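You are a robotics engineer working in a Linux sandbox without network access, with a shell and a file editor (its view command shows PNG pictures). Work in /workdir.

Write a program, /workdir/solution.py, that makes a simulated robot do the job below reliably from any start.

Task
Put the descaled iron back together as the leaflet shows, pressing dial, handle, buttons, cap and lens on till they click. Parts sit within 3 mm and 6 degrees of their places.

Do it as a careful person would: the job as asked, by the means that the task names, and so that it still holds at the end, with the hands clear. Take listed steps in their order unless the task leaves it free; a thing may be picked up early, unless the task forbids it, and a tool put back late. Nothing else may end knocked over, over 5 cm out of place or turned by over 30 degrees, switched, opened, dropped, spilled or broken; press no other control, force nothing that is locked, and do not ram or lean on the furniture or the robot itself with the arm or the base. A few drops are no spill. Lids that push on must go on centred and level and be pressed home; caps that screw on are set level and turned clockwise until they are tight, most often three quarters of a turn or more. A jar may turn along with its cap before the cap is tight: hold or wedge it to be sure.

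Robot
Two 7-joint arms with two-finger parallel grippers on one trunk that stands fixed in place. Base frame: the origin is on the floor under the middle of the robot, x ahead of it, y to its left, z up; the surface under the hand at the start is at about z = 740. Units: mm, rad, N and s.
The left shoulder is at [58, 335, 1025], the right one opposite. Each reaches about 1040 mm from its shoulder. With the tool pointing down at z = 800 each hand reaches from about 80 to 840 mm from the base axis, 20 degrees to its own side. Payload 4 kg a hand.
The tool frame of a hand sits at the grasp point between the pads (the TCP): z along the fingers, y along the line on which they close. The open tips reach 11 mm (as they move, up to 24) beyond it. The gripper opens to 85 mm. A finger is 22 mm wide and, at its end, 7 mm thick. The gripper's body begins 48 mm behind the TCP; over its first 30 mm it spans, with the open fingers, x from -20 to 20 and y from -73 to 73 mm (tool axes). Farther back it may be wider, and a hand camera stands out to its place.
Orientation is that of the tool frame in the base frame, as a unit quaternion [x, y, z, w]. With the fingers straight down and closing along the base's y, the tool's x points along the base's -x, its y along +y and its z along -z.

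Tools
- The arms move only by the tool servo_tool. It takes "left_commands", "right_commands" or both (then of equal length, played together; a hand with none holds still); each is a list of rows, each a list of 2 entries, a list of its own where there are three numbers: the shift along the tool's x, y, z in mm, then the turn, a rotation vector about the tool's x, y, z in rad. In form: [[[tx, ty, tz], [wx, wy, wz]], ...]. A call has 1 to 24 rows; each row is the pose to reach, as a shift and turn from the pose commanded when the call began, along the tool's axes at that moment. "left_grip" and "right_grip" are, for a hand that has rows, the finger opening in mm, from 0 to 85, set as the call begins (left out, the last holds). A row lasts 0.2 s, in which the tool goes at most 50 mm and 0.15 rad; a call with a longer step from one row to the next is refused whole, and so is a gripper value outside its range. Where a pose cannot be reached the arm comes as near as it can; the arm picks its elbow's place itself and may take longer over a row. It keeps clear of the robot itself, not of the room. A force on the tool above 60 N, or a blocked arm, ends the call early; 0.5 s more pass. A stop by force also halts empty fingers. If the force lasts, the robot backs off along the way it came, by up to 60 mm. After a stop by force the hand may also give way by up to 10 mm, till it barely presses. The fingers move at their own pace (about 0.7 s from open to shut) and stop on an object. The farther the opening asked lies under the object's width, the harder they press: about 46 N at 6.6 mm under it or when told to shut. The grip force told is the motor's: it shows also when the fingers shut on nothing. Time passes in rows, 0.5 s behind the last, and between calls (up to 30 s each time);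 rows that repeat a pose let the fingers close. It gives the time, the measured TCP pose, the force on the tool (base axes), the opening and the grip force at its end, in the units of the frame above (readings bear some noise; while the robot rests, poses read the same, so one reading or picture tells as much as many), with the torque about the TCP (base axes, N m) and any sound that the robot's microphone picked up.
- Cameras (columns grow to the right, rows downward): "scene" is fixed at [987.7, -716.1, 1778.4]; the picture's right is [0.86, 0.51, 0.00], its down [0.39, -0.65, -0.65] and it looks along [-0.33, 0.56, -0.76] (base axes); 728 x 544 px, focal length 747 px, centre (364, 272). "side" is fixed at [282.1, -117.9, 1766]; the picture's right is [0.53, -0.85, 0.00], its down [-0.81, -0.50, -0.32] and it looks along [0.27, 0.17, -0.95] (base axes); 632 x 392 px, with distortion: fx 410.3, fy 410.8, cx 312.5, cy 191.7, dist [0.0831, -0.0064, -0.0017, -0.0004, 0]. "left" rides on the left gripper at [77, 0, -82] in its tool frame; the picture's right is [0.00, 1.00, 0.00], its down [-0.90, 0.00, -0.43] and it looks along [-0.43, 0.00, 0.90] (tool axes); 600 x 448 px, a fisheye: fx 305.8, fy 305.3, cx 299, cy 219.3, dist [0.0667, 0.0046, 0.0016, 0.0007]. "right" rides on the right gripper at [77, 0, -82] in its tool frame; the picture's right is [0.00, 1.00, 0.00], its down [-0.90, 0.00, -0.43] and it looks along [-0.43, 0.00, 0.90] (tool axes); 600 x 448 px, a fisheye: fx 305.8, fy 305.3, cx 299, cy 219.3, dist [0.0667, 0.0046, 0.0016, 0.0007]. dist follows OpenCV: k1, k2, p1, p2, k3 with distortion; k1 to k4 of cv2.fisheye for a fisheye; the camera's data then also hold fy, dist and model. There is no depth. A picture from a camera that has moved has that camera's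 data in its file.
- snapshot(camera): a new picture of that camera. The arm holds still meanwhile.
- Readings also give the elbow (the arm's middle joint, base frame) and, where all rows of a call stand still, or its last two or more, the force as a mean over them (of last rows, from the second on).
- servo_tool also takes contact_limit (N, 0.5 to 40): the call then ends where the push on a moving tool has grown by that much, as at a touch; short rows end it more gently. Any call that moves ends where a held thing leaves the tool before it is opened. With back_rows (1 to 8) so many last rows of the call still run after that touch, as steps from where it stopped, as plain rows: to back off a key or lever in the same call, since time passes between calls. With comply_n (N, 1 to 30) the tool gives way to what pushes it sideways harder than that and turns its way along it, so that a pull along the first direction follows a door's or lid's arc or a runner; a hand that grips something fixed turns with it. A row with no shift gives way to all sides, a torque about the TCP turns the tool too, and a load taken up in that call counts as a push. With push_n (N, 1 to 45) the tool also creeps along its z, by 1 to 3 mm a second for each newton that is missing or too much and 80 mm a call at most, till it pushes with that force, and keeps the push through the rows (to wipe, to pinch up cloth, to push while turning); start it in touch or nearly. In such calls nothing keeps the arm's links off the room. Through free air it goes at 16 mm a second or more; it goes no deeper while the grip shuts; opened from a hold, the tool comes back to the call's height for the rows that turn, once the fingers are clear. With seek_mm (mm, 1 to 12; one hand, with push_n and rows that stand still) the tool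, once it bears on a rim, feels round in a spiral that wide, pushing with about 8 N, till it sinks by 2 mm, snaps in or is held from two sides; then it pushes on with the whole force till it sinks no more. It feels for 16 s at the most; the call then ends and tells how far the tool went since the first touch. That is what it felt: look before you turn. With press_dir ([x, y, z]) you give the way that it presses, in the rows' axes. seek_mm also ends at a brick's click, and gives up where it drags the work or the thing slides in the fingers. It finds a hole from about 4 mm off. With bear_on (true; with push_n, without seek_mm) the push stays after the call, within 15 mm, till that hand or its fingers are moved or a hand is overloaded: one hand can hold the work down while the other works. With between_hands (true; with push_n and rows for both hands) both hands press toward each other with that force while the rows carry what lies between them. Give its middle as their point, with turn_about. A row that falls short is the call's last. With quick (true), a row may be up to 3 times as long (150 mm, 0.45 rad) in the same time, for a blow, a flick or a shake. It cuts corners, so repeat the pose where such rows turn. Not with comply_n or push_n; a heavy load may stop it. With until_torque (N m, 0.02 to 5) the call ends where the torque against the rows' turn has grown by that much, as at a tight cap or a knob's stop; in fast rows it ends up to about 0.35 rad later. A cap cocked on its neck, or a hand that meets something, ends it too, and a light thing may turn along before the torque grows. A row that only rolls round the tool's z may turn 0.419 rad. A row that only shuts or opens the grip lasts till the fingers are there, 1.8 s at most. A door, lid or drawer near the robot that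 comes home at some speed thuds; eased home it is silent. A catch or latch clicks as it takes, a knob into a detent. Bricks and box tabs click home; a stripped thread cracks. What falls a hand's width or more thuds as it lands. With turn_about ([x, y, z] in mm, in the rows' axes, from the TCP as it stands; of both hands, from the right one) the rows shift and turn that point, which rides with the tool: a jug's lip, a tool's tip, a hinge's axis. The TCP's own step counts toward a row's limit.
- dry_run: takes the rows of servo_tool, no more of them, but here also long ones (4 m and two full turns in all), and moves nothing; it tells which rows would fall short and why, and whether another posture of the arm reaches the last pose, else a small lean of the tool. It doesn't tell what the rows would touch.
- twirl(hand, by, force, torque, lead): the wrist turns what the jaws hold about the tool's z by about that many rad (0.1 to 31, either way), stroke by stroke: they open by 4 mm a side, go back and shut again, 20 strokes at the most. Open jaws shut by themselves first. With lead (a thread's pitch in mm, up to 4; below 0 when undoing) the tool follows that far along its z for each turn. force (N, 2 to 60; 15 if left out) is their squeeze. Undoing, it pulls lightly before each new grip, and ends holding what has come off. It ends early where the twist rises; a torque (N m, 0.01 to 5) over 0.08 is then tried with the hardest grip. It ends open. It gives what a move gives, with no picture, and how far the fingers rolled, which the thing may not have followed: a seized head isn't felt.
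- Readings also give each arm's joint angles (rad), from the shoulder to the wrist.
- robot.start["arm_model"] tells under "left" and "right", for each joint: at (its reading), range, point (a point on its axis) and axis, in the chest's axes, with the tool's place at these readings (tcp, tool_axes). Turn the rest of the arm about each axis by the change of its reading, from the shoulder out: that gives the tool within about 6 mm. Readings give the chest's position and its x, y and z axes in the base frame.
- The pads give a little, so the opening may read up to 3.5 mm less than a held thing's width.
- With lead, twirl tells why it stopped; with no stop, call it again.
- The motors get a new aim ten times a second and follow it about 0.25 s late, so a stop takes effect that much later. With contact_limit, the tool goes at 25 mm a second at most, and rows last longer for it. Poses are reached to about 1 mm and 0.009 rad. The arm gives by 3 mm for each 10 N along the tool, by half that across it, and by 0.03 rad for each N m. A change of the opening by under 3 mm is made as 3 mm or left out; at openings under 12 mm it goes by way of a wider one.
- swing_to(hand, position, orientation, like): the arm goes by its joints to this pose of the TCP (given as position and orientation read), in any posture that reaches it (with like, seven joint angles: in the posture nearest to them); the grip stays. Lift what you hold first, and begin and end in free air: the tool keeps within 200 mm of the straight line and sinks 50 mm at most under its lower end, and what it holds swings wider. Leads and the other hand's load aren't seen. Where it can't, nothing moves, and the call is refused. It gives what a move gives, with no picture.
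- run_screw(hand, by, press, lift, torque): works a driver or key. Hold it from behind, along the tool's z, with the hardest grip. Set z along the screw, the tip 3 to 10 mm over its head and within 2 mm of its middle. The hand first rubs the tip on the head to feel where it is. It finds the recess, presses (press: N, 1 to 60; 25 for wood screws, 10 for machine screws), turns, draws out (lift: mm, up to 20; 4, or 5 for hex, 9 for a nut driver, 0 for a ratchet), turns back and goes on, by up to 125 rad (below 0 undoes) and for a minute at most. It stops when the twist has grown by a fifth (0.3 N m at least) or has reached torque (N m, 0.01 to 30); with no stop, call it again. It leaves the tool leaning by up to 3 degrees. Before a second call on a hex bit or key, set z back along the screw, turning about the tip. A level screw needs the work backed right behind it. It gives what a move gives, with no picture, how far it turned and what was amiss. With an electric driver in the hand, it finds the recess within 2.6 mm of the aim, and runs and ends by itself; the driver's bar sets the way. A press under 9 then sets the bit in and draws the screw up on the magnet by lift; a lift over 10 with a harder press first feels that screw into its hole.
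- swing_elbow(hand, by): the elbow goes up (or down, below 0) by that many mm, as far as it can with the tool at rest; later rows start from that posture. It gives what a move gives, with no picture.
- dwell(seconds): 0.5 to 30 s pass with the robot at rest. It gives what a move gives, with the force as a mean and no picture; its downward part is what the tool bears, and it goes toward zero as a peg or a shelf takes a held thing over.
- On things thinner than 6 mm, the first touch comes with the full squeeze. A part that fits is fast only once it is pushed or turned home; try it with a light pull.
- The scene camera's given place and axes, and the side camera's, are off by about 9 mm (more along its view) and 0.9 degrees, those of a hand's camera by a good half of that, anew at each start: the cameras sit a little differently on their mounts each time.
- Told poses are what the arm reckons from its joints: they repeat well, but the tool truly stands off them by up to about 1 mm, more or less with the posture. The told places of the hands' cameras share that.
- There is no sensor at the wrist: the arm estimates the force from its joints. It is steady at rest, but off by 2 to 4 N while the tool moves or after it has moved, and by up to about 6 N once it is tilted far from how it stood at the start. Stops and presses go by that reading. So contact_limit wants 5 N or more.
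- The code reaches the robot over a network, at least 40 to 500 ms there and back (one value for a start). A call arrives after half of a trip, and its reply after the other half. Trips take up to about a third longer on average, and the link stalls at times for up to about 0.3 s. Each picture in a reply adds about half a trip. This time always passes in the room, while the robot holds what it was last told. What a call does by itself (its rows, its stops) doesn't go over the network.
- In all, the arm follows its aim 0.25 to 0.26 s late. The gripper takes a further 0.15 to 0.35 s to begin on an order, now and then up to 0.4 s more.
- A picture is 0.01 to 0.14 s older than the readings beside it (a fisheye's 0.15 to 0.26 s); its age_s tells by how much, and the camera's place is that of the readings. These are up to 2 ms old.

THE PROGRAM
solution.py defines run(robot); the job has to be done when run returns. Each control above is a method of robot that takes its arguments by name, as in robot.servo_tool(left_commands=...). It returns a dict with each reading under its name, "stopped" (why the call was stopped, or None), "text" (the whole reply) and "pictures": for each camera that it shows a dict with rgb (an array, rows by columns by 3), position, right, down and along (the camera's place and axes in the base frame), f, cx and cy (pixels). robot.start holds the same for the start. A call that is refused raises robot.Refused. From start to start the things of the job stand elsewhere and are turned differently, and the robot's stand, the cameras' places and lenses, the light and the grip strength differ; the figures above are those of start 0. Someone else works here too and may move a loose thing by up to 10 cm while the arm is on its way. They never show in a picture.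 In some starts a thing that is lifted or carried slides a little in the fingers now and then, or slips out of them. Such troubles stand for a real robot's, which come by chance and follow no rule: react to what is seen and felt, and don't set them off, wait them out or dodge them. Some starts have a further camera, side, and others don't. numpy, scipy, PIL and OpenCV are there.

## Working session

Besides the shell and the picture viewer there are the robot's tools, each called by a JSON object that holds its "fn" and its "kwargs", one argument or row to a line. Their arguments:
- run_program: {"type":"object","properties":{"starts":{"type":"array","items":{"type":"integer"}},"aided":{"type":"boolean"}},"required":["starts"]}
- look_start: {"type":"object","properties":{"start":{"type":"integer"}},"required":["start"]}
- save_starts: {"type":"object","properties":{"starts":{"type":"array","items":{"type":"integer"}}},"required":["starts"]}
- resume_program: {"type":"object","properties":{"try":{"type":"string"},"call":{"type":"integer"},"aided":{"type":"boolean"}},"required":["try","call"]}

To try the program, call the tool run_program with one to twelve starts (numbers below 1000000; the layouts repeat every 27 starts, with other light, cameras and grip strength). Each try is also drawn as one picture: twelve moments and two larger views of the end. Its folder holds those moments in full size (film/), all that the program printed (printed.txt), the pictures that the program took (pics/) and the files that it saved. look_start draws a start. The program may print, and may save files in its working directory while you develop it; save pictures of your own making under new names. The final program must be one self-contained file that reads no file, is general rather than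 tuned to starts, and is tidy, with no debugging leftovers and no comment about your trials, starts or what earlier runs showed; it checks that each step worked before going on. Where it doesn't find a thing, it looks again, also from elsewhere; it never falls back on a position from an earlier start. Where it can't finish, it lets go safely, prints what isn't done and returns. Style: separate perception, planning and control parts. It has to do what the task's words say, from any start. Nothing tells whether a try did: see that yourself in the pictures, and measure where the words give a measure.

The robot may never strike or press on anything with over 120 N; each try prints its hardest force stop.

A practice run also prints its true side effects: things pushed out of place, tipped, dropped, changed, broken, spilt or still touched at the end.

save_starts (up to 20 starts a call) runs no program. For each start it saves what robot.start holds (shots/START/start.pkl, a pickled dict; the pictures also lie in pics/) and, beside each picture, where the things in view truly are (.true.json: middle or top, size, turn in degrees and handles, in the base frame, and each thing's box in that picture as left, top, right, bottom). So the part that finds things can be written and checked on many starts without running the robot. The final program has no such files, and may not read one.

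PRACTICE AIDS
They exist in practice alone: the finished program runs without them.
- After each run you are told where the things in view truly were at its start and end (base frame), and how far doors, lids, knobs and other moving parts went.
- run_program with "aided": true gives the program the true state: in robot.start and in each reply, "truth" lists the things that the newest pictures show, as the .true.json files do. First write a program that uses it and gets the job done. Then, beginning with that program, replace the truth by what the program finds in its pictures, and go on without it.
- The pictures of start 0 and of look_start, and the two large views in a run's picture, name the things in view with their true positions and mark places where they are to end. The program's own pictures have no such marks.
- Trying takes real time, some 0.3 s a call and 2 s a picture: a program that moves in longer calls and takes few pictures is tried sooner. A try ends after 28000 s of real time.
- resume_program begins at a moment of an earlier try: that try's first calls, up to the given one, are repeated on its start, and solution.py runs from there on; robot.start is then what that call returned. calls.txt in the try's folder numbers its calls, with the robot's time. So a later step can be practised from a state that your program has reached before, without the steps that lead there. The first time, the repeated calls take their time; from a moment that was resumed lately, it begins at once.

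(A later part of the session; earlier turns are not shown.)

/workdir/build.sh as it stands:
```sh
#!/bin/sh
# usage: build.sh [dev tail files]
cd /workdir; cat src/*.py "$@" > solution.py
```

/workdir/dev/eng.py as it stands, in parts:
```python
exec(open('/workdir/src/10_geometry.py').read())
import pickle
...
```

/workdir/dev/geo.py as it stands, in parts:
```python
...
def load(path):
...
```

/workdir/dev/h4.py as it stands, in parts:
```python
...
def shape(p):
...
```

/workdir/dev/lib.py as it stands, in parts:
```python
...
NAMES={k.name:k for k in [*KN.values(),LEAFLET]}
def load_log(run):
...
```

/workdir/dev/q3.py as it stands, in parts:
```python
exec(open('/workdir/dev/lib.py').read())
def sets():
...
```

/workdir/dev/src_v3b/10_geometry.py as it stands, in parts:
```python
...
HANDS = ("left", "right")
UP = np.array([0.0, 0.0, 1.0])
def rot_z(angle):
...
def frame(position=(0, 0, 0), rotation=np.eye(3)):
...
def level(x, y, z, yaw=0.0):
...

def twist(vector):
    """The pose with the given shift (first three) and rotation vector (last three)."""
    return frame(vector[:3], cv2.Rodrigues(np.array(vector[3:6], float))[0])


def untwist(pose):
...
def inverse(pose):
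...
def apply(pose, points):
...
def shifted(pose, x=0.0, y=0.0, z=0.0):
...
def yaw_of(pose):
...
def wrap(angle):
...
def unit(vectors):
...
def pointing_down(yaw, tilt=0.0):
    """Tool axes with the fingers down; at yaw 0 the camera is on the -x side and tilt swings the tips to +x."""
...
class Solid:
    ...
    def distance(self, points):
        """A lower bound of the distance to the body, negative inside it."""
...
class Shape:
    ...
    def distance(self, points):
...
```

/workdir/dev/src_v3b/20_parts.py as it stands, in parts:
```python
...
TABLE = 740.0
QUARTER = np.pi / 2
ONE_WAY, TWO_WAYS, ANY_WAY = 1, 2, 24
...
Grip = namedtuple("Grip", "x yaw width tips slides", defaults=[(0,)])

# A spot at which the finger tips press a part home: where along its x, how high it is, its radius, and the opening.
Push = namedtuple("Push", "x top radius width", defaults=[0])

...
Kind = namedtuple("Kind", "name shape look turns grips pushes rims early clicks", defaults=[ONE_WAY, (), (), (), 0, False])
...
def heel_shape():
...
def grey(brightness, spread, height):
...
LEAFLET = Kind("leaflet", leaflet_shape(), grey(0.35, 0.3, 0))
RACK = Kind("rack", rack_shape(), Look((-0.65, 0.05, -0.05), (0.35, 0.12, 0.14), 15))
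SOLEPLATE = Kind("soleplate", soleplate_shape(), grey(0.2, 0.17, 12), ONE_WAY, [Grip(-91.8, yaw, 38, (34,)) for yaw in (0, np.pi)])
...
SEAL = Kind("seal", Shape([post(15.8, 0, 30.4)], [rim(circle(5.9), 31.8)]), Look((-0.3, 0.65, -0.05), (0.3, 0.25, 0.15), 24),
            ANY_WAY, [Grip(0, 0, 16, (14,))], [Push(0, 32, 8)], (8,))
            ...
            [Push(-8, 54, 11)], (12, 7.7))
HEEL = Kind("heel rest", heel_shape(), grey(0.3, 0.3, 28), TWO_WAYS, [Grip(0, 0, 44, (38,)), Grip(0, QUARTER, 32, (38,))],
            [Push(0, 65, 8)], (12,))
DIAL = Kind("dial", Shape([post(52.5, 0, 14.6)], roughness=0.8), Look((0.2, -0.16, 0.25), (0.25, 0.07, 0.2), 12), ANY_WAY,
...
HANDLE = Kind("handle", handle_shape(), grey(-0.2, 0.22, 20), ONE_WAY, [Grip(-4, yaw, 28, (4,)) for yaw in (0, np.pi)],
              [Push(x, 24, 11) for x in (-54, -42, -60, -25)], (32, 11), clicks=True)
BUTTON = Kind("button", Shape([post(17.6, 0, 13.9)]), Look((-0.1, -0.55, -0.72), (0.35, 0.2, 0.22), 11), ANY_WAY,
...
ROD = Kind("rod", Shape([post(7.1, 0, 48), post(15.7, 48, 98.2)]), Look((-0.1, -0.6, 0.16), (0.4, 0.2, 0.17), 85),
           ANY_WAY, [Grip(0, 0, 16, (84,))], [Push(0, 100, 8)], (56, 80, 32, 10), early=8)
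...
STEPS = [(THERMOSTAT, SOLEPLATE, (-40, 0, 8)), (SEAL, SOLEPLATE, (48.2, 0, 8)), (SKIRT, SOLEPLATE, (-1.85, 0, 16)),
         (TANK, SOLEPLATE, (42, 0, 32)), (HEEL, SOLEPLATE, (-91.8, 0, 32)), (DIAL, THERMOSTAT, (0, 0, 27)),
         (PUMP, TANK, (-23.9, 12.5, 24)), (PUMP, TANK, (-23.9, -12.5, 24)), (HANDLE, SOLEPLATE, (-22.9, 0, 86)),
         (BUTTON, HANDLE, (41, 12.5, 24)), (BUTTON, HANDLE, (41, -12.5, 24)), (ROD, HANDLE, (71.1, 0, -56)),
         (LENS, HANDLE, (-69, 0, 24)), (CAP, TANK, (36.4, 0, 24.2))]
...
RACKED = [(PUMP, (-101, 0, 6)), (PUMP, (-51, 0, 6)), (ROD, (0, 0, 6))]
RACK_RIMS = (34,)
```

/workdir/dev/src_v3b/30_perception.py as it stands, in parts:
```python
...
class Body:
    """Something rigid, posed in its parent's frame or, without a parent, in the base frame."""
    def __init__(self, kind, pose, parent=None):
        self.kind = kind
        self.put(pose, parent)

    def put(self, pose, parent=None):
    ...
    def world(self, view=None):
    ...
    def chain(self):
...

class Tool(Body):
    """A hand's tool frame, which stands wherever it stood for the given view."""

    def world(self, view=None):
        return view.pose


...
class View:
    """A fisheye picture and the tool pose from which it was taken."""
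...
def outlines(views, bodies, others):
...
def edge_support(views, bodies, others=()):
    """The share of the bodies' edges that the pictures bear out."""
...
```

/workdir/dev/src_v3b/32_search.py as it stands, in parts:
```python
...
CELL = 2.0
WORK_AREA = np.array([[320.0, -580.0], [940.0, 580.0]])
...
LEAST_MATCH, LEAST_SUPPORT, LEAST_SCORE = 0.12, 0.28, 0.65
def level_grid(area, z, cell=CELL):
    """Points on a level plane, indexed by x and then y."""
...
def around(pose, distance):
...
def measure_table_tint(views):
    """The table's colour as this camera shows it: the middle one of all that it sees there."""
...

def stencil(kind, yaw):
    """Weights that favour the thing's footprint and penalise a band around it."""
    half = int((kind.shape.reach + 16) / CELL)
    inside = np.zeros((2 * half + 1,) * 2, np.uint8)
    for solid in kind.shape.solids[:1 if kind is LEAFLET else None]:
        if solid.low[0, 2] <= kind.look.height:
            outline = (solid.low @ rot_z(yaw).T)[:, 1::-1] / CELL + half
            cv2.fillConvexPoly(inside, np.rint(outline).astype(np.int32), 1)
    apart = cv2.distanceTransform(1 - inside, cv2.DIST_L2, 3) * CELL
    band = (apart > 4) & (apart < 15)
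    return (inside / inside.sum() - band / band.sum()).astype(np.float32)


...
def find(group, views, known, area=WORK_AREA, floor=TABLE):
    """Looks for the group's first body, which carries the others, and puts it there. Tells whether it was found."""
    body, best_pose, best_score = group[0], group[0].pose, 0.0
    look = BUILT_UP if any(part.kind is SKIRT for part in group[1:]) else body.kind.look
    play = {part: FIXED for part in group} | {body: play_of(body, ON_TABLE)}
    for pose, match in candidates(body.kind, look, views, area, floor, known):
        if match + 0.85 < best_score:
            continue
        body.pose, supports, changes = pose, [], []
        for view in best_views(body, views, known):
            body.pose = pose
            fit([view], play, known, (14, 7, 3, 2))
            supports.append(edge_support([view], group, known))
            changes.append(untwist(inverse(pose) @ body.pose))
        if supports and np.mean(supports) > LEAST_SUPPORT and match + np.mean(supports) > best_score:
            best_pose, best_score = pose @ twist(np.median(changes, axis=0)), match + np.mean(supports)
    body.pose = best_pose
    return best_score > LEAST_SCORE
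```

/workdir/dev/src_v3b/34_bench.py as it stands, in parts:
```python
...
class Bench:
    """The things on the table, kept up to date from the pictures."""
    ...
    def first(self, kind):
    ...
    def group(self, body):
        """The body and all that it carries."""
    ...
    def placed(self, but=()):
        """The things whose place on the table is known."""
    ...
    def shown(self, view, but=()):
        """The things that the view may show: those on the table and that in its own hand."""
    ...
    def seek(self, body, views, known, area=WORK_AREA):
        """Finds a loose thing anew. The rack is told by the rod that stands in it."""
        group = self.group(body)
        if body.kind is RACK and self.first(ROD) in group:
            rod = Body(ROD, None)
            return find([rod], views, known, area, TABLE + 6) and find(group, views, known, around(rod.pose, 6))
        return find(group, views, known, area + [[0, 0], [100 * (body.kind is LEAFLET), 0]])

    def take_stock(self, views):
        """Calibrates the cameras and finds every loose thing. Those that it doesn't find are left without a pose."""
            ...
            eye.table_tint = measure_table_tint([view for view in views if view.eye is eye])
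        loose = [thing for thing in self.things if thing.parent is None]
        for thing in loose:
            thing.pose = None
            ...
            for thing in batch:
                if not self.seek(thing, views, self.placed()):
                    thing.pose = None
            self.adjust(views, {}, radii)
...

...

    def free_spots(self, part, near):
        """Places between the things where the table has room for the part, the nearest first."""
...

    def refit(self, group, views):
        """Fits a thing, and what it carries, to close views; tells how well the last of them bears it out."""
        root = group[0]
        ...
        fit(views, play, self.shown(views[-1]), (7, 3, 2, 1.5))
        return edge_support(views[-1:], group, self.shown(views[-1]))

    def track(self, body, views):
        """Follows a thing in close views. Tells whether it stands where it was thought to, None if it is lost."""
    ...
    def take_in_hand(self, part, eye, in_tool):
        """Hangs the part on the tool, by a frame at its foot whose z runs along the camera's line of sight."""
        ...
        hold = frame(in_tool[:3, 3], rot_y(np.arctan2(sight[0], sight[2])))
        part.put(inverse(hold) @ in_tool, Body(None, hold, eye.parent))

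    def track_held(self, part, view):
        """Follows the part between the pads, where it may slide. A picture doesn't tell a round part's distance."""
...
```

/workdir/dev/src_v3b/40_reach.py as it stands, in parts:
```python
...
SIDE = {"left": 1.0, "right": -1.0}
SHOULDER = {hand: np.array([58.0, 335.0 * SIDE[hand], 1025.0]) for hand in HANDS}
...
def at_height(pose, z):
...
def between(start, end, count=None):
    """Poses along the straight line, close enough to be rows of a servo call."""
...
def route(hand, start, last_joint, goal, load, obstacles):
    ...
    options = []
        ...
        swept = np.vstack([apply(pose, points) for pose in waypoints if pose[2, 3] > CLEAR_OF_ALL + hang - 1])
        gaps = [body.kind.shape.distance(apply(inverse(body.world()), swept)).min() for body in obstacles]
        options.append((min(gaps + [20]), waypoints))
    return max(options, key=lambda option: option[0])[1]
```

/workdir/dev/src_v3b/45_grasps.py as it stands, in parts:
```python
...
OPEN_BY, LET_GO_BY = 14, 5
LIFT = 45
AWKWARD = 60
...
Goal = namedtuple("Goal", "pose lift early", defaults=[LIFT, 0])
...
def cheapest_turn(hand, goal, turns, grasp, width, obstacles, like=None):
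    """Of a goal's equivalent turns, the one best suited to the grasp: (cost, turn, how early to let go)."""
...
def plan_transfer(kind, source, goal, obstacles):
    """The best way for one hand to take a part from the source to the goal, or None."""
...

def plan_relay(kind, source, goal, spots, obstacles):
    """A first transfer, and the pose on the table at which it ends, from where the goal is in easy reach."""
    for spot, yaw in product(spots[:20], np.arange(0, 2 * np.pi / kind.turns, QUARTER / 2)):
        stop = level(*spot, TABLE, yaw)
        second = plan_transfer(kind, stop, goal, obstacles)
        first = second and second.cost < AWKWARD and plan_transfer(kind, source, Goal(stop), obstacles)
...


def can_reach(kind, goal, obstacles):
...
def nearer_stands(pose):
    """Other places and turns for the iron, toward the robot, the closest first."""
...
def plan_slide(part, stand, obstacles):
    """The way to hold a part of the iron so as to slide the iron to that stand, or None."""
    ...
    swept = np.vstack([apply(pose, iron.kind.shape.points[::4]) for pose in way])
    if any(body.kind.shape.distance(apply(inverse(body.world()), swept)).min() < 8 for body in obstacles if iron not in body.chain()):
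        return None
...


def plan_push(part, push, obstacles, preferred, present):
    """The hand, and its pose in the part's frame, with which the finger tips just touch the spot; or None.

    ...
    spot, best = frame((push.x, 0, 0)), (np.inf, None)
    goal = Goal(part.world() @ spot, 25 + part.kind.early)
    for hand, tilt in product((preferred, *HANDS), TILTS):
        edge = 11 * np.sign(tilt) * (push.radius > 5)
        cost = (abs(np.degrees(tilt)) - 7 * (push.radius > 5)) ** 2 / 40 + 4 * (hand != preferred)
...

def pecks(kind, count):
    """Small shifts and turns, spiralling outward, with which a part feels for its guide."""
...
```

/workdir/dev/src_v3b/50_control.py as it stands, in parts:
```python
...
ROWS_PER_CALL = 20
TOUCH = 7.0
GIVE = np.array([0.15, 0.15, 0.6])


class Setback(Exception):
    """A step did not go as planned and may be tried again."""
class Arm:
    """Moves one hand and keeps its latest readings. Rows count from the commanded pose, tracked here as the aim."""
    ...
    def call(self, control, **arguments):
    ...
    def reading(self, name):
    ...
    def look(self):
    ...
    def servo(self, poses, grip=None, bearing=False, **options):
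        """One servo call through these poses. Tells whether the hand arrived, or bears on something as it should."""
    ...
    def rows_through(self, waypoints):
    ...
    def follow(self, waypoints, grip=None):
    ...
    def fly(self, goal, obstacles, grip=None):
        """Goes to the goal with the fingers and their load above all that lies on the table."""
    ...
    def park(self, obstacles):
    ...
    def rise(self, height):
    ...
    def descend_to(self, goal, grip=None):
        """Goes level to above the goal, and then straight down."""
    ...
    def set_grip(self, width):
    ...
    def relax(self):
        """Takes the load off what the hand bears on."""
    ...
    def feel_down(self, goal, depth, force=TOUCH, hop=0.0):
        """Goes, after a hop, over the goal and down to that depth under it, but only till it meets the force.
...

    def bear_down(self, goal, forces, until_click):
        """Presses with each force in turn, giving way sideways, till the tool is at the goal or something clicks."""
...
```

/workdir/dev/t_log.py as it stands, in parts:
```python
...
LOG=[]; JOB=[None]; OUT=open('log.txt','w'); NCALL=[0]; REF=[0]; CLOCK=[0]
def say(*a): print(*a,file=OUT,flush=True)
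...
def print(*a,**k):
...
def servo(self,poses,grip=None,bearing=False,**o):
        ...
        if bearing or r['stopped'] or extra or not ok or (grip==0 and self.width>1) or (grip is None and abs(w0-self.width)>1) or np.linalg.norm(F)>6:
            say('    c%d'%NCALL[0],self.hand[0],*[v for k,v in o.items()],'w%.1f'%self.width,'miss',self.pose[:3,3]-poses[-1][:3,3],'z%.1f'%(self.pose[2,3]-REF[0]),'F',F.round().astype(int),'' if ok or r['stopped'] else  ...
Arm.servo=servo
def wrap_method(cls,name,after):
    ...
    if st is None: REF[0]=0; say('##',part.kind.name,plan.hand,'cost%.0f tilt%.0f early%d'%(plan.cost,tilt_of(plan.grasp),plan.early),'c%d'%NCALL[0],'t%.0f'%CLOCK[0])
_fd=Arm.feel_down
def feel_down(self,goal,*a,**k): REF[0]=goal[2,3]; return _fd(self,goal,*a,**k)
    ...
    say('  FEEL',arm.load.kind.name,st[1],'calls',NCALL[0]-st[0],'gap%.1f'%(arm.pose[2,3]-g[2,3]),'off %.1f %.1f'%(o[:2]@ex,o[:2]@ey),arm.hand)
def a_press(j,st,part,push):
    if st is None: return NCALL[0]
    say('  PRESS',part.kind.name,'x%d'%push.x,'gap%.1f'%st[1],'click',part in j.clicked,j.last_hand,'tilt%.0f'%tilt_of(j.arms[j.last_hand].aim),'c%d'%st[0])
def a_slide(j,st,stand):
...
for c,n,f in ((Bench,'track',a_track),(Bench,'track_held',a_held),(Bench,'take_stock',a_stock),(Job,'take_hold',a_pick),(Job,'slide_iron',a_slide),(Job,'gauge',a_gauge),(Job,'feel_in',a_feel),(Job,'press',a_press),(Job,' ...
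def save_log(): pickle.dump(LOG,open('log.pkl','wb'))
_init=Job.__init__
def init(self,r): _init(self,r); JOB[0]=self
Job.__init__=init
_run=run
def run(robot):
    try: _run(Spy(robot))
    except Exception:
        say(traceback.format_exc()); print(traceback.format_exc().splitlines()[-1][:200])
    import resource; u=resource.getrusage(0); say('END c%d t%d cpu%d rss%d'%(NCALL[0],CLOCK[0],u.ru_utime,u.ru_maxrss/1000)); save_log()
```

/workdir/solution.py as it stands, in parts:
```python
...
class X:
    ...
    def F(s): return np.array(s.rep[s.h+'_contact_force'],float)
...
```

```bash
cd /workdir; sed -n 201,224p runs/018_start3/log.txt | cut -c1-170; echo; grep -n "## handle" runs/018_start6/log.txt; awk '/## handle/{f=1} f{print; n++} n>32{exit}' runs/018_start6/log.txt | cut -c1-190; awk '/## handle/{f=1} f{print; n++} n>30{exit}' runs/017_start0/log.txt | cut -c1-170 | tail -16
```

```text
## handle left cost4 tilt-14 early0 c405 t764
  track handle [86] True [-0.3 -0.   0.  -0.  -0.1  0.1] sup95
  track handle [86, 87] True [ 0.   0.1  0.1  0.  -0.  -0.7] sup95
    c413 l 7.0 w42.3 miss [-0.7  0.4  0. ] z0.0 F [1 1 3]  
    c414 l w29.3 miss [-0.7  0.4  0. ] z0.0 F [1 0 3]  
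  held 88 [-0.2  0.4 -0.   0.2 -3.9 -0.2] sup75 w 29.3
    c419 l w28.1 miss [ 0.7  0.4 -0.6] z157.2 F [-1  0  0]  
  held 89 [ 5.5 -0.   2.3  0.2 26.5  2.2] sup78 w 28.1
  track soleplate [89] True [-0.2 -0.1  0.  -1.   0.8  3.5] sup88
  held 90 [ 0.  -0.  -0.   0.1 -0.7  0.2] sup76 w 28.1
  track soleplate [89, 90] True [-0.1  0.1  0.4  0.  -0.1 -0.5] sup89
    c425 l 7.0 w28.1 miss [ 0.2 -0.5  7.7] z0.7 F [0 0 2]  T
  FEEL handle True calls 1 gap0.7 off 0.0 0.0 left
  track handle [91] True [ 1.  -0.2 -0.2 -1.4  0.3 -3.9] sup70
    c432 l 7.0 w0.0 miss [0.4 0.  9.5] z0.5 F [-1  1  3]  T
    c433 l w0.0 miss [ 0.9 -0.2  7.2] z0.5 F [-3  1 11]  
    c434 l w0.0 miss [ 1.2 -0.3 14.5] z0.4 F [-6  2 20]  
    c435 l w0.0 miss [ 1.9 -0.4 21. ] z0.4 F [-6  2 27]  
    c436 l w0.0 miss [ 2.6 -0.6 28.2] z0.3 F [-8  2 35]  
    c437 l w0.0 miss [ 3.7 -1.2 35.2] z0.2 F [-8  3 44]  
    c438 l w0.0 miss [ 4.8 -1.6 40.7] z0.1 F [-10   3  51]  
    c439 l w0.0 miss [ 7.5 -1.4 44.5] z0.7 F [-1  0  5]  stops so far: 1 | stopped in row 4 (left hand): the arm was blocked; the commanded pose is now the measured one
!!! c439 Setback: the left arm stopped in row 4 (left hand): the arm was blocked; the commanded pose is now the measured one.
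    c442 r w58.9 miss [-0.6  0.3  0.8] z117.9 F [ 1  0 -1]  stops so far: 1

182:## handle left cost5 tilt-21 early0 c353 t631
## handle left cost5 tilt-21 early0 c353 t631
  track handle [76] True [-0.8 -0.2  0.  -0.   0.1 -0.4] sup94
  track handle [76, 77] True [-0.2 -0.1 -0.2 -0.   0.3  0.1] sup94
    c360 l 7.0 w42.3 miss [-0.2  0.2 -0.4] z-0.4 F [1 1 0]  
    c361 l w28.7 miss [-0.2  0.2 -0.1] z-0.1 F [1 2 0]  
  held 78 [-0.1  0.6 -0.   0.4  2.7 -2.2] sup76 w 28.7
  held 79 [-0.  -0.   0.1 -0.1  3.3 -0. ] sup70 w 28.7
  track soleplate [79] True [-0.2  0.9  0.   0.   0.2  0.3] sup85
  held 80 [-0.  -0.   0.  -0.1  0.   0.1] sup67 w 28.7
  track soleplate [79, 80] True [ 0.1 -0.  -0.2 -0.  -0.  -0.2] sup86
    c372 l 7.0 w28.7 miss [0.4 0.  8.3] z1.3 F [0 2 2]  T
  FEEL handle True calls 1 gap1.3 off 0.0 0.0 left
  track handle [81] True [ 0.3  0.1  0.5 -2.2 -0.  -0.6] sup71
    c379 l 7.0 w0.0 miss [ 0.4 -0.4 10.3] z1.3 F [0 2 2]  T
    c380 l w0.0 miss [ 0.7 -0.5  6.1] z0.2 F [-3  3 10]  
    c381 l w0.0 miss [ 1.1 -0.5 13.3] z0.2 F [-5  2 18]  
    c382 l w0.0 miss [ 1.7 -0.4 20.6] z0.1 F [-7  3 27]  
    c383 l w0.0 miss [ 2.8 -0.6 27.4] z-0.0 F [-8  4 34]  
    c384 l w0.0 miss [ 4.  -1.  34.7] z-0.1 F [-10   5  44]  
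    c385 l w0.0 miss [ 5.4 -1.5 39.6] z-0.1 F [-9  6 49]  
    c386 l w0.0 miss [ 6.5 -1.2 43.9] z0.3 F [-3  3  4]  heard: snap | stops so far: 1 | stopped in row 4 (left hand): the arm was blocked; the commanded pose is now the measured one
!!! c386 Setback: the left arm stopped in row 4 (left hand): the arm was blocked; the commanded pose is now the measured one.
    c389 l w84.7 miss [ 0.5  0.1 -2.7] z112.1 F [2 2 1]  stops so far: 1
    c392 l w84.7 miss [0.9 0.4 0.9] z115.6 F [0 2 0]  stops so far: 1
    c395 l w84.7 miss [-0.4 -1.3 -0.7] z84.0 F [-1  1  1]  stops so far: 1
    c398 l w84.7 miss [0.2 0.1 0.1] z34.9 F [-1  2  1]  stops so far: 1
    c401 l w84.7 miss [-0.3  0.3 -0.2] z114.6 F [-1  1  1]  stops so far: 1
    c404 l w84.7 miss [-0.4 -0.3  0.8] z115.6 F [0 2 0]  stops so far: 1
    c405 r w85.0 miss [ 0.9  1.1 -1.2] z113.5 F [ 0  0 -1]  stops so far: 1
    c408 r w85.0 miss [ 0.1 -1.4 -0.1] z114.6 F [ 0  0 -1]  stops so far: 1
    c411 r w85.0 miss [-0.1  0.5 -0.2] z84.5 F [ 3  3 -3]  stops so far: 1
    c414 r w85.0 miss [-0.1  1.  -0.1] z34.6 F [ 0  1 -2]  stops so far: 1
    c417 r w85.0 miss [-0.2 -1.  -0.2] z114.5 F [0 2 0]  stops so far: 1
    c313 l w0.0 miss [ 1.2 -0.8 13.3] z0.5 F [-3  2 18]  
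    c314 l w0.0 miss [ 2.  -1.2 19.1] z0.4 F [-3  2 25]  
    c315 l w0.0 miss [ 2.8 -1.6 25.6] z0.3 F [-5  2 34]  
    c316 l w0.0 miss [ 3.4 -1.4 31.1] z-0.1 F [-7  3 42]  heard: snap
    c317 l w0.0 miss [ 0.3 -0.2  0.2] z0.1 F [3 0 0]  
    c318 l 7.0 w0.0 miss [0.3 0.2 9.4] z0.4 F [0 1 0]  T
  PRESS handle x-54 gap0.4 click True left tilt-7 c306
## button right cost8 tilt-14 early0 c319 t586
  track button [66] True [-0.4  0.   0.  -0.   0.   0. ] sup93
  track button [66, 67] True [ 0.2 -0.2 -0.3 -0.1 -0.1 -0. ] sup95
    c327 r 7.0 w32.0 miss [-0.2 -0.4 -0.2] z-0.2 F [0 0 0]  
    c328 r w17.7 miss [ 0.  -0.4  0.2] z0.2 F [0 0 0]  
  held 68 [-0.3  0.3  0.  -0.  -0.   0. ] sup70 w 17.7
  held 69 [ 0.1  0.1  0.   0.  -0.  -0. ] sup70 w 17.7
  track handle [69] True [ 1.5  0.8 -0.3 -2.   0.1 -6.1] sup72
  held 70 [-0.  -0.   0.  -0.1  0.   0.2] sup56 w 17.7
```

```bash
cd /workdir; python3 - <<'E'
import re
def sub(f,a,b,n=1):
    p='src/'+f; s=open(p).read(); assert s.count(a)>=1,(f,a); assert n!=1 or s.count(a)==1,(f,a,s.count(a)); open(p,'w').write(s.replace(a,b))
# parts
sub('20_parts.py','''# A spot at which the finger tips press a part home: where along its x, how high it is, its radius, and the opening.
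Push = namedtuple("Push", "x top radius width", defaults=[0])''','''# A spot at which the finger tips press a part home: where along its x, how high it is, its radius, the opening,
# and how much the push slants along its x.
Push = namedtuple("Push", "x top radius width slant", defaults=[0, 0])''')
sub('20_parts.py','''HEEL = Kind("heel rest", heel_shape(), grey(0.3, 0.3, 28), TWO_WAYS, [Grip(0, 0, 44, (38,)), Grip(0, QUARTER, 32, (38,))],
            [Push(0, 65, 8)], (12,))''','''HEEL = Kind("heel rest", heel_shape(), grey(0.3, 0.3, 28), ONE_WAY,
            [Grip(0, k * QUARTER, (44, 32)[k % 2], (38,)) for k in range(4)], [Push(0, 65, 8)], (12,))''')
sub('20_parts.py','[Push(x, 24, 11) for x in (-54, -42, -60, -25)]','[Push(x, 24, 11, slant=-0.2) for x in (-42, -54, -30)]')
# perception
sub('30_perception.py','''        self.kind = kind
        self.put(pose, parent)''','''        self.kind, self.taken_from = kind, None
        self.put(pose, parent)''')
sub('32_search.py','''def stencil(kind, yaw):''','''def paint(picture, outline, corner, value):
    """Fills a convex outline in a picture of a level grid that begins at the corner."""
    cv2.fillConvexPoly(picture, np.rint((outline[:, :2] - corner) / CELL)[:, ::-1].astype(np.int32), value)


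def stencil(kind, yaw):''')
sub('32_search.py','''            outline = (solid.low @ rot_z(yaw).T)[:, 1::-1] / CELL + half
            cv2.fillConvexPoly(inside, np.rint(outline).astype(np.int32), 1)''','''            paint(inside, solid.low @ rot_z(yaw).T, -half * CELL, 1)''')
sub('32_search.py','''    body.pose = best_pose
    return best_score > LEAST_SCORE''','''    body.pose = best_pose
    return best_score > LEAST_SCORE


def find_ends(body, views, known):
    """Slides a long thing along its y to where its edges fit best; its colour hardly tells that."""
    poses, supports = [body.pose @ frame((0, y, 0)) for y in range(-200, 201, 4)], []
    for body.pose in poses:
        supports.append(edge_support(views, [body], known))
    body.pose = poses[np.argmax(supports)]''')
sub('34_bench.py','''        group = self.group(body)
        if body.kind is RACK and self.first(ROD) in group:
            rod = Body(ROD, None)
            return find([rod], views, known, area, TABLE + 6) and find(group, views, known, around(rod.pose, 6))
        return find(group, views, known, area + [[0, 0], [100 * (body.kind is LEAFLET), 0]])
''','''        group, former = self.group(body), body.pose
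        if body.kind is RACK and self.first(ROD) in group:
            rod = Body(ROD, None)
            return find([rod], views, known, area, TABLE + 6) and find(group, views, known, around(rod.pose, 6))
        found = find(group, views, known, area + [[0, 0], [100 * (body.kind is LEAFLET), 0]])
        if found and body.kind is LEAFLET:
            find_ends(body, views, known)
        if found and body.kind is HEEL and former is not None and body.pose[:2, 0] @ former[:2, 0] < 0:
            body.pose = body.pose @ HALF_TURN
        return found
''')
sub('34_bench.py','''        loose = [thing for thing in self.things if thing.parent is None]
''','''        loose = {thing: thing.pose for thing in self.things if thing.parent is None}
''')
sub('34_bench.py','''                if not self.seek(thing, views, self.placed()):
''','''                known, thing.pose = self.placed(), loose[thing]
                if not self.seek(thing, views, known):
''')
s=open('src/34_bench.py').read(); a=s.index('    def free_spots'); b=s.index('    def refit')
s=s[:a]+'''    def free_stands(self, part, near):
        """Poses in which the table has room for the part: where it was taken from, then the nearest first."""
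        grid, stands = level_grid(WORK_AREA, TABLE), []
        free = np.zeros(grid.shape[:2], np.uint8)
        paint(free, self.table, WORK_AREA[0], 1)
        for thing in self.placed([part]):
            for solid in thing.kind.shape.solids:
                paint(free, apply(thing.world(), solid.low), WORK_AREA[0], 0)
        for yaw in np.arange(0, 2 * np.pi / part.kind.turns, QUARTER / 2):
            room = cv2.erode(free, np.uint8(stencil(part.kind, yaw) != 0), borderValue=0)
            stands += [level(*spot, yaw) for spot in grid[::15, ::15][room[::15, ::15] > 0]]
        stands.sort(key=lambda stand: np.linalg.norm(stand[:2, 3] - near))
        if part.taken_from is not None and clearance(apply(part.taken_from, part.kind.shape.points), self.placed([part])) > 3:
            stands.insert(0, part.taken_from)
        return stands

'''+s[b:]
open('src/34_bench.py','w').write(s)
sub('34_bench.py','''tells how well the last of them bears it out."""''','''tells how well the last that shows it bears it out."""''')
sub('34_bench.py','''        return edge_support(views[-1:], group, self.shown(views[-1]))
''','''        in_sight = sum(len(outline.points) for outline in outlines(views[-1:], group, self.shown(views[-1])))
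        return edge_support(views[-1:] if in_sight > 40 else views, group, self.shown(views[-1]))
''')
sub('34_bench.py','''        part.put(inverse(hold) @ in_tool, Body''','''        part.taken_from = part.taken_from if part.parent else part.pose
        part.put(inverse(hold) @ in_tool, Body''')
sub('30_perception.py','''class Tool(Body):''','''def clearance(points, bodies):
    """How near the points, given in the base frame, come to any of the bodies."""
    return min((body.kind.shape.distance(apply(inverse(body.world()), points)).min() for body in bodies), default=np.inf)


class Tool(Body):''')
sub('10_geometry.py','''def twist(vector):''','''HALF_TURN = level(0, 0, 0, np.pi)


def twist(vector):''')
sub('40_reach.py','''        gaps = [body.kind.shape.distance(apply(inverse(body.world()), swept)).min() for body in obstacles]
        options.append((min(gaps + [20]), waypoints))''','''        options.append((min(clearance(swept, obstacles), 20), waypoints))''')
# planning
sub('45_grasps.py','''def plan_relay(kind, source, goal, spots, obstacles):
    """A first transfer, and the pose on the table at which it ends, from where the goal is in easy reach."""
    for spot, yaw in product(spots[:20], np.arange(0, 2 * np.pi / kind.turns, QUARTER / 2)):
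        stop = level(*spot, TABLE, yaw)
        second''','''def plan_relay(kind, source, goal, stands, obstacles):
    """A first transfer, and the stand on the table at which it ends, from where the goal is in easy reach."""
    for stop in stands[:160]:
        second''')
sub('45_grasps.py','''    if any(body.kind.shape.distance(apply(inverse(body.world()), swept)).min() < 8 for body in obstacles if iron not in body.chain()):''','''    if clearance(swept, [body for body in obstacles if iron not in body.chain()]) < 8:''')
sub('45_grasps.py','''    goal = Goal(part.world() @ spot, 25 + part.kind.early)
''','''    goal = Goal(part.world() @ spot, 25 + part.kind.early)
    obstacles = obstacles + [Body(part.kind, shifted(part.world(), z=-3))]
''')
# control
sub('50_control.py','''GIVE = np.array([0.15, 0.15, 0.6])
''','''
# How the arm yields to a push from below: upward in mm per N, then outward and tipping for each mm of that.
GIVE, DRIFT, TIPPING = 0.65, 0.23, 0.001
# An arm that lags its aim by much more than this counts as blocked.
DEEPEST = 41.0
''')
s=open('src/50_control.py').read(); a=s.index('    def bear_down')
s=s[:a]+'''    def bear_down(self, goal, forces, enough, slant=(0, 0, 0)):
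        """Presses with each force in turn, allowing for how the arm yields, till enough(height over the goal)."""
        anchor, unloaded = self.aim, self.reading("contact_force")[2]
        outward = unit((anchor[:3, 3] - SHOULDER[self.hand]) * (1, 1, 0))
        for force in forces:
            height, missing = self.pose[2, 3], force + unloaded - self.reading("contact_force")[2]
            depth = np.clip(height - self.aim[2, 3] + GIVE * missing, 0, DEEPEST)
            place = at_height(anchor, height)[:3, 3] + depth * (slant - UP - DRIFT * outward)
            aim = frame(place, Rotation.from_rotvec(TIPPING * depth * np.cross(UP, outward)).as_matrix() @ anchor[:3, :3])
            self.servo(self.rows_through([aim] * 4), bearing=True)
            if enough(self.pose[2, 3] - goal[2, 3]):
                break
        self.servo(between(self.aim, at_height(anchor, self.pose[2, 3]), 3), bearing=True)
        return self.pose[2, 3] - goal[2, 3]
'''
open('src/50_control.py','w').write(s)
E
cat > src/60_job.py <<'E'


# ======================================================================================
# The job
# ======================================================================================

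# Poses of the left hand from which it surveys the table: x, y, height, yaw and tilt in degrees. The right mirrors them.
SURVEYS = [[(600, 410, 250, 90, -15), (620, 110, 250, 90, -15), (640, 150, 220, 180, -20), (570, 170, 170, 270, 15),
            (600, 420, 250, 270, -15)],
           [(690, 380, 210, 135, -15), (500, 460, 200, 180, 0), (470, 200, 190, 225, 0), (660, 40, 210, 130, -20)]]

SETBACKS_PER_STEP = 6
PECKS_PER_LOOK = (16, 30, 45)
HELD_FORCES = (14, 18, 18, 22, 22, 22, 22)
SEATING_FORCES = (12, 20, 28, 36, 44)
CLICKING_FORCES = SEATING_FORCES + (50, 54, 54)
ON_RIM, SEATED, HOME = 1.5, 1.5, 2.5
IN_EASY_REACH = (500, 0)


class Step:
    """A step of the leaflet, and how far it has come."""

    def __init__(self, kind, carrier, seat):
        self.kind, self.carrier, self.seat = kind, carrier, seat
        self.part, self.inserted, self.done = None, False, False
        self.clicks_before, self.setbacks = 0, 0


class Job:
    def __init__(self, robot):
        self.arms = {hand: Arm(robot, hand) for hand in HANDS}
        self.bench = Bench([arm.eye for arm in self.arms.values()])
        self.steps = [Step(kind, self.bench.first(carrier), frame(seat)) for kind, carrier, seat in STEPS]
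        self.last_hand, self.first_stand = HANDS[0], None

    @property
    def tall_things(self):
        return [thing for thing in self.bench.placed() if thing.kind is LEAFLET]

    @property
    def clicks(self):
        return sum(arm.clicks for arm in self.arms.values())

    @property
    def mounted(self):
        return [step.part for step in self.steps if step.done]

    def use(self, hand):
        for other in HANDS:
            if other != hand:
                self.arms[other].park(self.tall_things)
        self.last_hand = hand
        return self.arms[hand]

    def survey(self, views=()):
        """Looks over the table with both hands, and again from elsewhere if something is missing."""
        views = list(views)
        for poses in SURVEYS:
            for hand in sorted(HANDS, key=lambda hand: hand != self.last_hand):
                arm, side = self.use(hand), SIDE[hand]
                for x, y, height, yaw, tilt in poses:
                    pose = frame((x, side * y, TABLE + height), pointing_down(side * np.radians(yaw), np.radians(tilt)))
                    arm.fly(pose, self.tall_things, grip=85)
                    views.append(arm.look())
            self.bench.take_stock(views)
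            if len(self.bench.placed()) == len(self.bench.things):
                return

    def confirm(self, body, views):
        if not self.bench.track(body, views):
            raise Setback(f"the {body.kind.name} is not where it was")

    def take_hold(self, part, plan):
        arm, grasp = self.use(plan.hand), plan.source_turn @ plan.grasp
        arm.fly(shifted(part.world() @ grasp, z=120), self.tall_things, grip=plan.width + OPEN_BY)
        views = [arm.look()]
        self.confirm(part, views)
        arm.descend_to(shifted(part.world() @ grasp, z=min(part.kind.shape.height + 10, 40)))
        views.append(arm.look())
        self.confirm(part, views)
        if arm.feel_down(part.world() @ grasp, 0) > 2.5:
            raise Setback(f"the fingers meet something on their way to the {part.kind.name}")
        arm.set_grip(0)
        if abs(arm.width - plan.width + 1) > 4:
            arm.set_grip(plan.width + OPEN_BY)
            raise Setback(f"the fingers do not get hold of the {part.kind.name}")
        return arm

    def pick(self, part, plan):
        arm, bench = self.take_hold(part, plan), self.bench
        in_tool = inverse(arm.pose) @ part.world() @ plan.source_turn
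        in_tool[1, 3] = inverse(plan.grasp)[1, 3]
        bench.take_in_hand(part, arm.eye, in_tool)
        arm.load, arm.plan = part, plan
        arm.rise(LIFT)
        bench.track_held(part, arm.look())
        return arm

    def let_go(self, arm, pose, carrier=None):
        part, arm.load = arm.load, None
        part.put(pose, carrier)
        arm.set_grip(arm.width + LET_GO_BY + 3 * (part.kind is SEAL))
        arm.rise(35)

    def set_down(self, arm, pose):
        """Stands the held part on the table."""
        arm.fly(shifted(pose @ arm.grasp, z=25), self.tall_things)
        self.bench.track_held(arm.load, arm.look())
        if arm.feel_down(pose @ arm.grasp, 8) > 6:
            raise Setback(f"something lies under the {arm.load.kind.name}")
        self.let_go(arm, pose)

    def set_aside(self, arm):
        """Puts the held part where it can be taken afresh."""
        part, rack = arm.load, self.bench.first(RACK)
        if part.kind is ROD and rack.pose is not None:
            with suppress(Setback):
                return self.insert(arm, rack, frame(RACKED[-1][1]), RACK_RIMS, 0)
        for stand in self.bench.free_stands(part, arm.pose[:2, 3]):
            cost, turn, _ = cheapest_turn(arm.hand, Goal(stand), part.kind.turns, arm.grasp, arm.width + OPEN_BY, self.bench.placed())
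            if cost < AWKWARD:
                with suppress(Setback):
                    return self.set_down(arm, stand @ turn)
                if arm.width < 3 or arm.load is None:
                    break
        raise Setback(f"the {part.kind.name} cannot be set down")

    def gauge(self, arm, place, rim):
        """Touches the rim off centre, which tells how far along the camera's line of sight the held part sits.

        Tells whether it met the rim, rather than slipping into its guide."""
        goal, hold = place @ arm.grasp, arm.load.parent
        error = arm.feel_down(shifted(goal, *(3.5 * goal[:3, 1])), 7 - rim) - rim
        if error > 6:
            raise Setback(f"the {arm.load.kind.name} meets something over its guide")
        if error > -5.5:
            hold.pose = hold.pose @ frame((0, 0, -error / (goal @ hold.pose)[2, 2]))
        return error > -5.5

    def feel_in(self, arm, place, rims, early, count):
        """Takes the held part down its guides to the place. Tells whether it got in."""
        kind = arm.load.kind
        hop = 3 if kind.turns == ANY_WAY and self.gauge(arm, place, rims[0]) else 0

        def seated(gap):
            return gap < early + SEATED

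        def in_guide(gap):
            return gap < max(rims) and all(abs(gap - rim) > ON_RIM for rim in rims)

        for nudge in pecks(kind, count):
            goal = place @ nudge @ arm.grasp
            gap, hop = arm.feel_down(goal, -early or 7, hop=hop), 3
            if in_guide(gap) and not seated(gap):
                gap = arm.bear_down(goal, HELD_FORCES, lambda gap: seated(gap) or not in_guide(gap))
            if in_guide(gap) or seated(gap):
                return True
        return False

    def headroom(self, carrier, seat, rims):
        """How high over its seat a part is clear of the carrier and all that is on it."""
        top = max(part.world()[2, 3] + part.kind.shape.height for part in self.bench.group(carrier.chain()[-1]))
        return max(max(rims) + 20, top - (carrier.world() @ seat)[2, 3] + 3)

    def insert(self, arm, carrier, seat, rims, early):
        """Takes the held part to its seat on the carrier and lets it go there."""
        part, bench, lift = arm.load, self.bench, self.headroom(carrier, seat, rims)

        def place(turn):
            pose = carrier.world() @ seat @ turn
            return level(*pose[:3, 3], yaw_of(pose))

        for count in PECKS_PER_LOOK:
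            cost, turn, raised = cheapest_turn(arm.hand, Goal(place(np.eye(4)), lift, early), part.kind.turns, arm.plan.grasp,
                                               arm.plan.width + LET_GO_BY, bench.placed())
            if turn is None:
                raise Setback(f"the {arm.hand} hand cannot reach the seat of the {part.kind.name}")
            above = shifted(place(turn) @ arm.grasp, z=lift + 20)
            arm.fly(shifted(above, *(-45 * unit(above[:2, 0]))), self.tall_things)
            views = [arm.look()]
            bench.track_held(part, views[0])
            steady = bench.track(carrier, views)
            if steady:
                arm.descend_to(shifted(place(turn) @ arm.grasp, z=max(rims) + 10))
                views.append(arm.look())
                bench.track_held(part, views[1])
                steady = bench.track(carrier, views)
            if steady is None:
                raise Setback(f"the {carrier.kind.name} is not where it was")
            if steady and self.feel_in(arm, place(turn), rims, raised, count):
                return self.let_go(arm, seat @ turn, carrier)
        raise Setback(f"the {part.kind.name} does not find its guide")

    def slide_iron(self, stand):
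        """Slides the iron over the table, holding it by its topmost firm part. Tells whether there was a way."""
        iron = self.bench.first(SOLEPLATE)
        part = [part for part in [iron] + self.mounted if part.kind in (SOLEPLATE, HEEL, HANDLE)][-1]
        plan = plan_slide(part, stand, self.bench.placed())
        if plan:
            arm = self.take_hold(part, plan)
            self.first_stand = iron.pose if self.first_stand is None else self.first_stand
            hold = inverse(iron.pose) @ arm.aim
            try:
                arm.follow([pose @ hold for pose in between(iron.pose, stand, ROWS_PER_CALL)])
            finally:
                arm.set_grip(plan.width + OPEN_BY)
            iron.pose = arm.pose @ inverse(hold)
            arm.rise(LIFT)
        return plan is not None

    def goal_of(self, step, spare=0):
        return Goal(step.carrier.world() @ step.seat, self.headroom(step.carrier, step.seat, step.kind.rims) + spare, step.kind.early)

    def bring_within_reach(self, step):
        """Makes sure that a hand can get at the seat."""
        iron, obstacles = self.bench.first(SOLEPLATE), self.bench.placed([step.part])

        def easy_at(stand):
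            present, iron.pose = iron.pose, stand
            easy, iron.pose = can_reach(step.kind, self.goal_of(step, 60), obstacles), present
            return easy

        if not can_reach(step.kind, self.goal_of(step, 15), obstacles):
            if not any(self.slide_iron(stand) for stand in filter(easy_at, nearer_stands(iron.pose))):
                raise Setback(f"no hand can reach the seat of the {step.kind.name}")

    def put_iron_back(self):
        if self.first_stand is not None:
            moved = untwist(inverse(self.first_stand) @ self.bench.first(SOLEPLATE).pose)
            if np.linalg.norm(moved[:3]) > 30 or abs(moved[5]) > 0.3:
                self.slide_iron(self.first_stand)

    def relay(self, step):
        """Stands the step's part on the table where a hand can easily take it on. Tells whether there was a way."""
        part, bench = step.part, self.bench
        plan, stand = plan_relay(part.kind, part.world(), self.goal_of(step), bench.free_stands(part, IN_EASY_REACH), bench.placed([part]))
        if plan:
            step.inserted = False
            self.set_down(self.pick(part, plan), stand @ plan.goal_turn)
        return plan is not None

    def fetch(self, step):
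        """Picks the part up with a hand that can take it to its seat, if need be after passing it on over the table."""
        part, goal, obstacles = step.part, self.goal_of(step), self.bench.placed([step.part])
        plan = plan_transfer(part.kind, part.world(), goal, obstacles)
        if (plan is None or plan.cost > AWKWARD) and part.kind is not ROD and self.relay(step):
            plan = plan_transfer(part.kind, part.world(), goal, obstacles)
        if plan is None:
            raise Setback(f"no hand can take the {part.kind.name} to its seat")
        return self.pick(part, plan)

    def press(self, step, push):
        """Presses the part home with the finger tips. Gives how high over its seat it then sits."""
        part, kind = step.part, step.kind
        plan = plan_push(part, push, self.bench.placed([part]), self.last_hand, self.arms[self.last_hand].aim)
        if plan is None:
            raise Setback(f"no hand can press the {kind.name}")
        arm, grasp = self.use(plan[0]), plan[1]
        hover = shifted(part.world() @ grasp, z=kind.early + 22)
        if np.linalg.norm(untwist(inverse(arm.aim) @ hover) * (1, 1, 0, 300, 300, 300)) < 25:
            arm.rise(max(hover[2, 3] - arm.aim[2, 3], 0))
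        else:
            arm.fly(shifted(hover, z=40), self.tall_things)
        arm.descend_to(hover, grip=push.width)
        self.confirm(part, [arm.look()])
        goal, slant = part.world() @ grasp, push.slant * part.world()[:3, 0]
        gap = arm.feel_down(goal, 9)
        if -4 < gap < kind.rims[0] - 1:
            if kind.clicks and not self.has_clicked(step):
                arm.bear_down(goal, CLICKING_FORCES, lambda gap: gap < -4 or self.has_clicked(step), slant)
            else:
                arm.bear_down(goal, SEATING_FORCES, lambda gap: gap < 1)
            gap = arm.feel_down(goal, 9, hop=3)
        arm.rise(30)
        return gap

    def has_clicked(self, step):
        return self.clicks > step.clicks_before

    def put_in(self, step):
        """Lays a part of the step's kind in its seat, after taking off what lies in the way."""
        waiting = [part for part in self.bench.placed(self.mounted) if part.kind is step.kind]
        if not waiting or step.carrier not in self.bench.placed():
            raise Setback(f"the {step.carrier.kind.name if waiting else step.kind.name} is nowhere to be seen")
        step.part = step.part if step.part in waiting else waiting[0]
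        for later in self.steps:
            if later is not step and not later.done and later.part and later.part.parent is later.carrier and not self.relay(later):
                raise Setback(f"the {later.kind.name} cannot be taken off")
        self.bring_within_reach(step)
        arm = self.fetch(step)
        step.clicks_before = self.clicks
        self.insert(arm, step.carrier, step.seat, step.kind.rims, step.kind.early)
        step.inserted = True

    def press_home(self, step):
        """Presses the part till it clicks or, if it has no catch, till it sits as low as it should."""
        kind, part = step.kind, step.part
        for push in kind.pushes:
            gap = self.press(step, push)
            if self.has_clicked(step) if kind.clicks else abs(gap) < HOME:
                step.done = True
                return
            if not -4 < gap < HOME + 1:
                step.inserted = False
                part.put(shifted(part.seat, z=gap), step.carrier) if gap > 0 else part.put(None)
                raise Setback(f"the {kind.name} does not sit in its seat")
        if kind is HANDLE:
            self.reverse_heel_rest()
        raise Setback(f"the {kind.name} does not go home")

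    def reverse_heel_rest(self):
        """The heel rest looks the same from both ends, yet the handle's catch may take one only: it goes on anew."""
        step = next(step for step in self.steps if step.kind is HEEL)
        step.seat, step.inserted, step.done = step.seat @ HALF_TURN, False, False

    def free_hands(self):
        """Leaves both hands empty and above the things."""
        for arm in self.arms.values():
            arm.call("dwell", seconds=1.0)
            arm.relax()
            if arm.load and arm.width < 3:
                arm.load.put(None)
                arm.load = None
            if arm.load:
                self.set_aside(arm)

    def assemble(self):
        """Works through the leaflet. After a setback it frees its hands, looks over the table and tries again."""
        views, surveyed = [arm.first_view for arm in self.arms.values()], False
        while (step := next((step for step in self.steps if not step.done), None)) and step.setbacks < SETBACKS_PER_STEP:
            try:
                if not surveyed:
                    self.free_hands()
                    self.survey(views)
                    views, surveyed = [], True
                if not step.inserted:
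                    self.put_in(step)
                self.press_home(step)
            except Setback as setback:
                print(f"Setback: {setback}.")
                step.setbacks, surveyed = step.setbacks + 1, False

    def withdraw(self):
        with suppress(Setback):
            self.free_hands()
            self.put_iron_back()
        for arm in self.arms.values():
            with suppress(Setback):
                arm.park(self.tall_things)


def run(robot):
    job = Job(robot)
    job.assemble()
    job.withdraw()
    missing = [step.kind.name for step in job.steps if not step.done]
    print(f"Not done: {', '.join(missing)}." if missing else "The iron is back together.")
E
```

```text
(no output)
```

```bash
cd /workdir; python3 - <<'E'
p='dev/t_log.py'; s=open(p).read()
s=s.replace("def a_press(j,st,part,push):","def a_press(j,st,step,push):")
s=s.replace("say('  PRESS',part.kind.name,'x%d'%push.x,'gap%.1f'%st[1],'click',part in j.clicked,","say('  PRESS',step.kind.name,'x%d'%push.x,'gap%.1f'%st[1],'click',j.has_clicked(step),")
s=s.replace("def save_log(): pickle.dump(LOG,open('log.pkl','wb'))","""CK={}; RESUME=None
def save_log(): pickle.dump(LOG,open('log.pkl','wb')); pickle.dump(CK,open('ckpt.pkl','wb'))
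def a_ck(j,st,step):
    if st is not None or any(a.load for a in j.arms.values()): return
    T=j.bench.things; ix=lambda b:None if b is None else T.index(b)
    CK[NCALL[0]]=dict(things=[(t.pose,t.seat,ix(t.parent),t.taken_from) for t in T],eyes=[(a.eye.pose,a.eye.table_tint,a.bias.copy(),a.parked) for a in j.arms.values()],
        table=j.bench.table,steps=[(s.seat,ix(s.part),s.inserted,s.done,j.has_clicked(s)) for s in j.steps],first_stand=j.first_stand,last_hand=j.last_hand)
    if not step.inserted: say('STEP',step.kind.name,'c%d'%NCALL[0])
wrap_method(Job,'put_in',a_ck); wrap_method(Job,'press_home',a_ck)
def restore(j,c):
    T=j.bench.things; ob=lambda i:None if i is None else T[i]
    for t,(pose,seat,par,frm) in zip(T,c['things']): t.pose,t.seat,t.parent,t.taken_from=pose,seat,ob(par),frm
    for a,(m,tint,bias,parked) in zip(j.arms.values(),c['eyes']):
        a.eye.pose,a.eye.table_tint,a.parked=m,tint,parked
        if bias is not None: a.bias=bias
        a.aim=a.pose
    j.bench.table,j.first_stand,j.last_hand=c['table'],c['first_stand'],c['last_hand']
    for s,(seat,part,ins,done,ck) in zip(j.steps,c['steps']): s.seat,s.part,s.inserted,s.done,s.clicks_before=seat,ob(part),ins,done,-int(ck and ins)
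    survey=j.survey
    def skip(views): j.survey=survey
    j.survey=skip
""")
s=s.replace("def init(self,r): _init(self,r); JOB[0]=self","""def init(self,r):
    if RESUME:
        r.start=dict(r.start); pics={}
        for h in HANDS: rep=r.snapshot(camera=h); pics[h]=rep['pictures'][h]; r.start.update(rep)
        r.start['pictures']=pics
    _init(self,r); JOB[0]=self
    if RESUME: restore(self,RESUME)""")
s=s.replace("""'z%.1f'%(self.pose[2,3]-REF[0]),'F',F.round().astype(int),""","""'z%.1f'%(self.pose[2,3]-REF[0]),'F',F.round().astype(int),*(['d',(self.pose[:2,3]-ANCHOR[0][:2,3]),'r',(1e3*Rotation.from_matrix(self.pose[:3,:3]@ANCHOR[0][:3,:3].T).as_rotvec()).round().astype(int)] if ANCHOR else []),""")
s=s.replace("_fd=Arm.feel_down","""ANCHOR=[]; _bd=Arm.bear_down
def bear_down(self,*a,**k):
    ANCHOR[:]=[self.pose]
    try: return _bd(self,*a,**k)
    finally: ANCHOR.clear()
Arm.bear_down=bear_down
_fd=Arm.feel_down""")
open(p,'w').write(s)
E
cat > dev/resume.py <<'E'
"""resume.py RUN CALL [extra tails]: builds solution.py that goes on from a checkpoint"""
exec(open('/workdir/dev/lib.py').read())
import base64,os
run,call=sys.argv[1],int(sys.argv[2]); f=f'/workdir/runs/{run}/ckpt.pkl'
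if os.path.exists(f): c=pickle.load(open(f,'rb'))[call]
else:
    L=load_log(run); n=max(i for i,l in enumerate(L) if l['call']<=call and 'state' in l); S=list(L[n]['state'])
    eyes={h:Eye() for h in HANDS}; b=Bench(list(eyes.values())); T=b.things
    for h in HANDS:
        eyes[h].pose=[x for x in L if x['hand']==h and 'mount' in x][-1]['mount']
        eyes[h].table_tint=measure_table_tint([View(eyes[h],l['picture'],l['width']) for l in L[:12] if l['hand']==h])
    W={}
    for t in T:
        k=next(i for i,s in enumerate(S) if s[0]==t.kind.name); W[t]=S.pop(k)
        if t.parent is None: t.put(W[t][1])
    steps=[]; used=[]
    for kind,on,seat in STEPS:
        car=b.first(on); seat=frame(seat)
        P=[t for t in T if t.kind is kind and W[t][2]=='iron' and np.linalg.norm((W[t][1]-car.world()@seat)[:3,3])<5]
        if P:
            t=P[0]; d=wrap(yaw_of(W[t][1])-yaw_of(car.world())); t.put(seat@level(0,0,0,round(d/np.pi)*np.pi),car)
            t.taken_from=[p for k,p,w in L[11]['state'] if k==kind.name][0] if kind is HANDLE else None
            steps.append([t.seat if kind is HEEL else seat,T.index(t),True,kind is not HANDLE,False])
        else: steps.append([seat,None,False,False,False])
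    fp=[apply(p,NAMES[k].shape.solids[0].low)[:,:2] for k,p,w in L[11]['state']]
    c=dict(things=[(t.pose,t.seat,None if t.parent is None else T.index(t.parent),t.taken_from) for t in T],eyes=[(eyes[h].pose,eyes[h].table_tint,None,False) for h in HANDS],
        table=cv2.convexHull(np.vstack(fp).astype(np.float32)).reshape(-1,2),steps=steps,first_stand=None,last_hand=L[n]['hand'])
    print([(s[1],s[2],s[3]) for s in steps])
open('/workdir/dev/x/state.py','w').write('import base64\nRESUME=pickle.loads(base64.b64decode(%r))\n'%base64.b64encode(pickle.dumps(c)).decode())
os.system('/workdir/build.sh dev/t_log.py dev/x/state.py '+' '.join(sys.argv[3:]))
E
cat > dev/x/e1.py <<'E'
_restore=restore
def restore(j,c):
    _restore(j,c); j.arms['left'].rise(40); j.reverse_heel_rest()
    for s in j.steps[9:]: s.done=True; s.part=None
E
python3 dev/resume.py 018_start3 432 dev/x/e1.py; python3 -c "
import ast;ast.parse(open('/workdir/solution.py').read())"
```

```text
[(11, True, True), (8, True, True), (1, True, True), (5, True, True), (6, True, True), (0, True, True), (14, True, True), (15, True, True), (3, True, False), (None, False, False), (None, False, False), (None, False, False), (None, False, False), (None, False, False)]
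```

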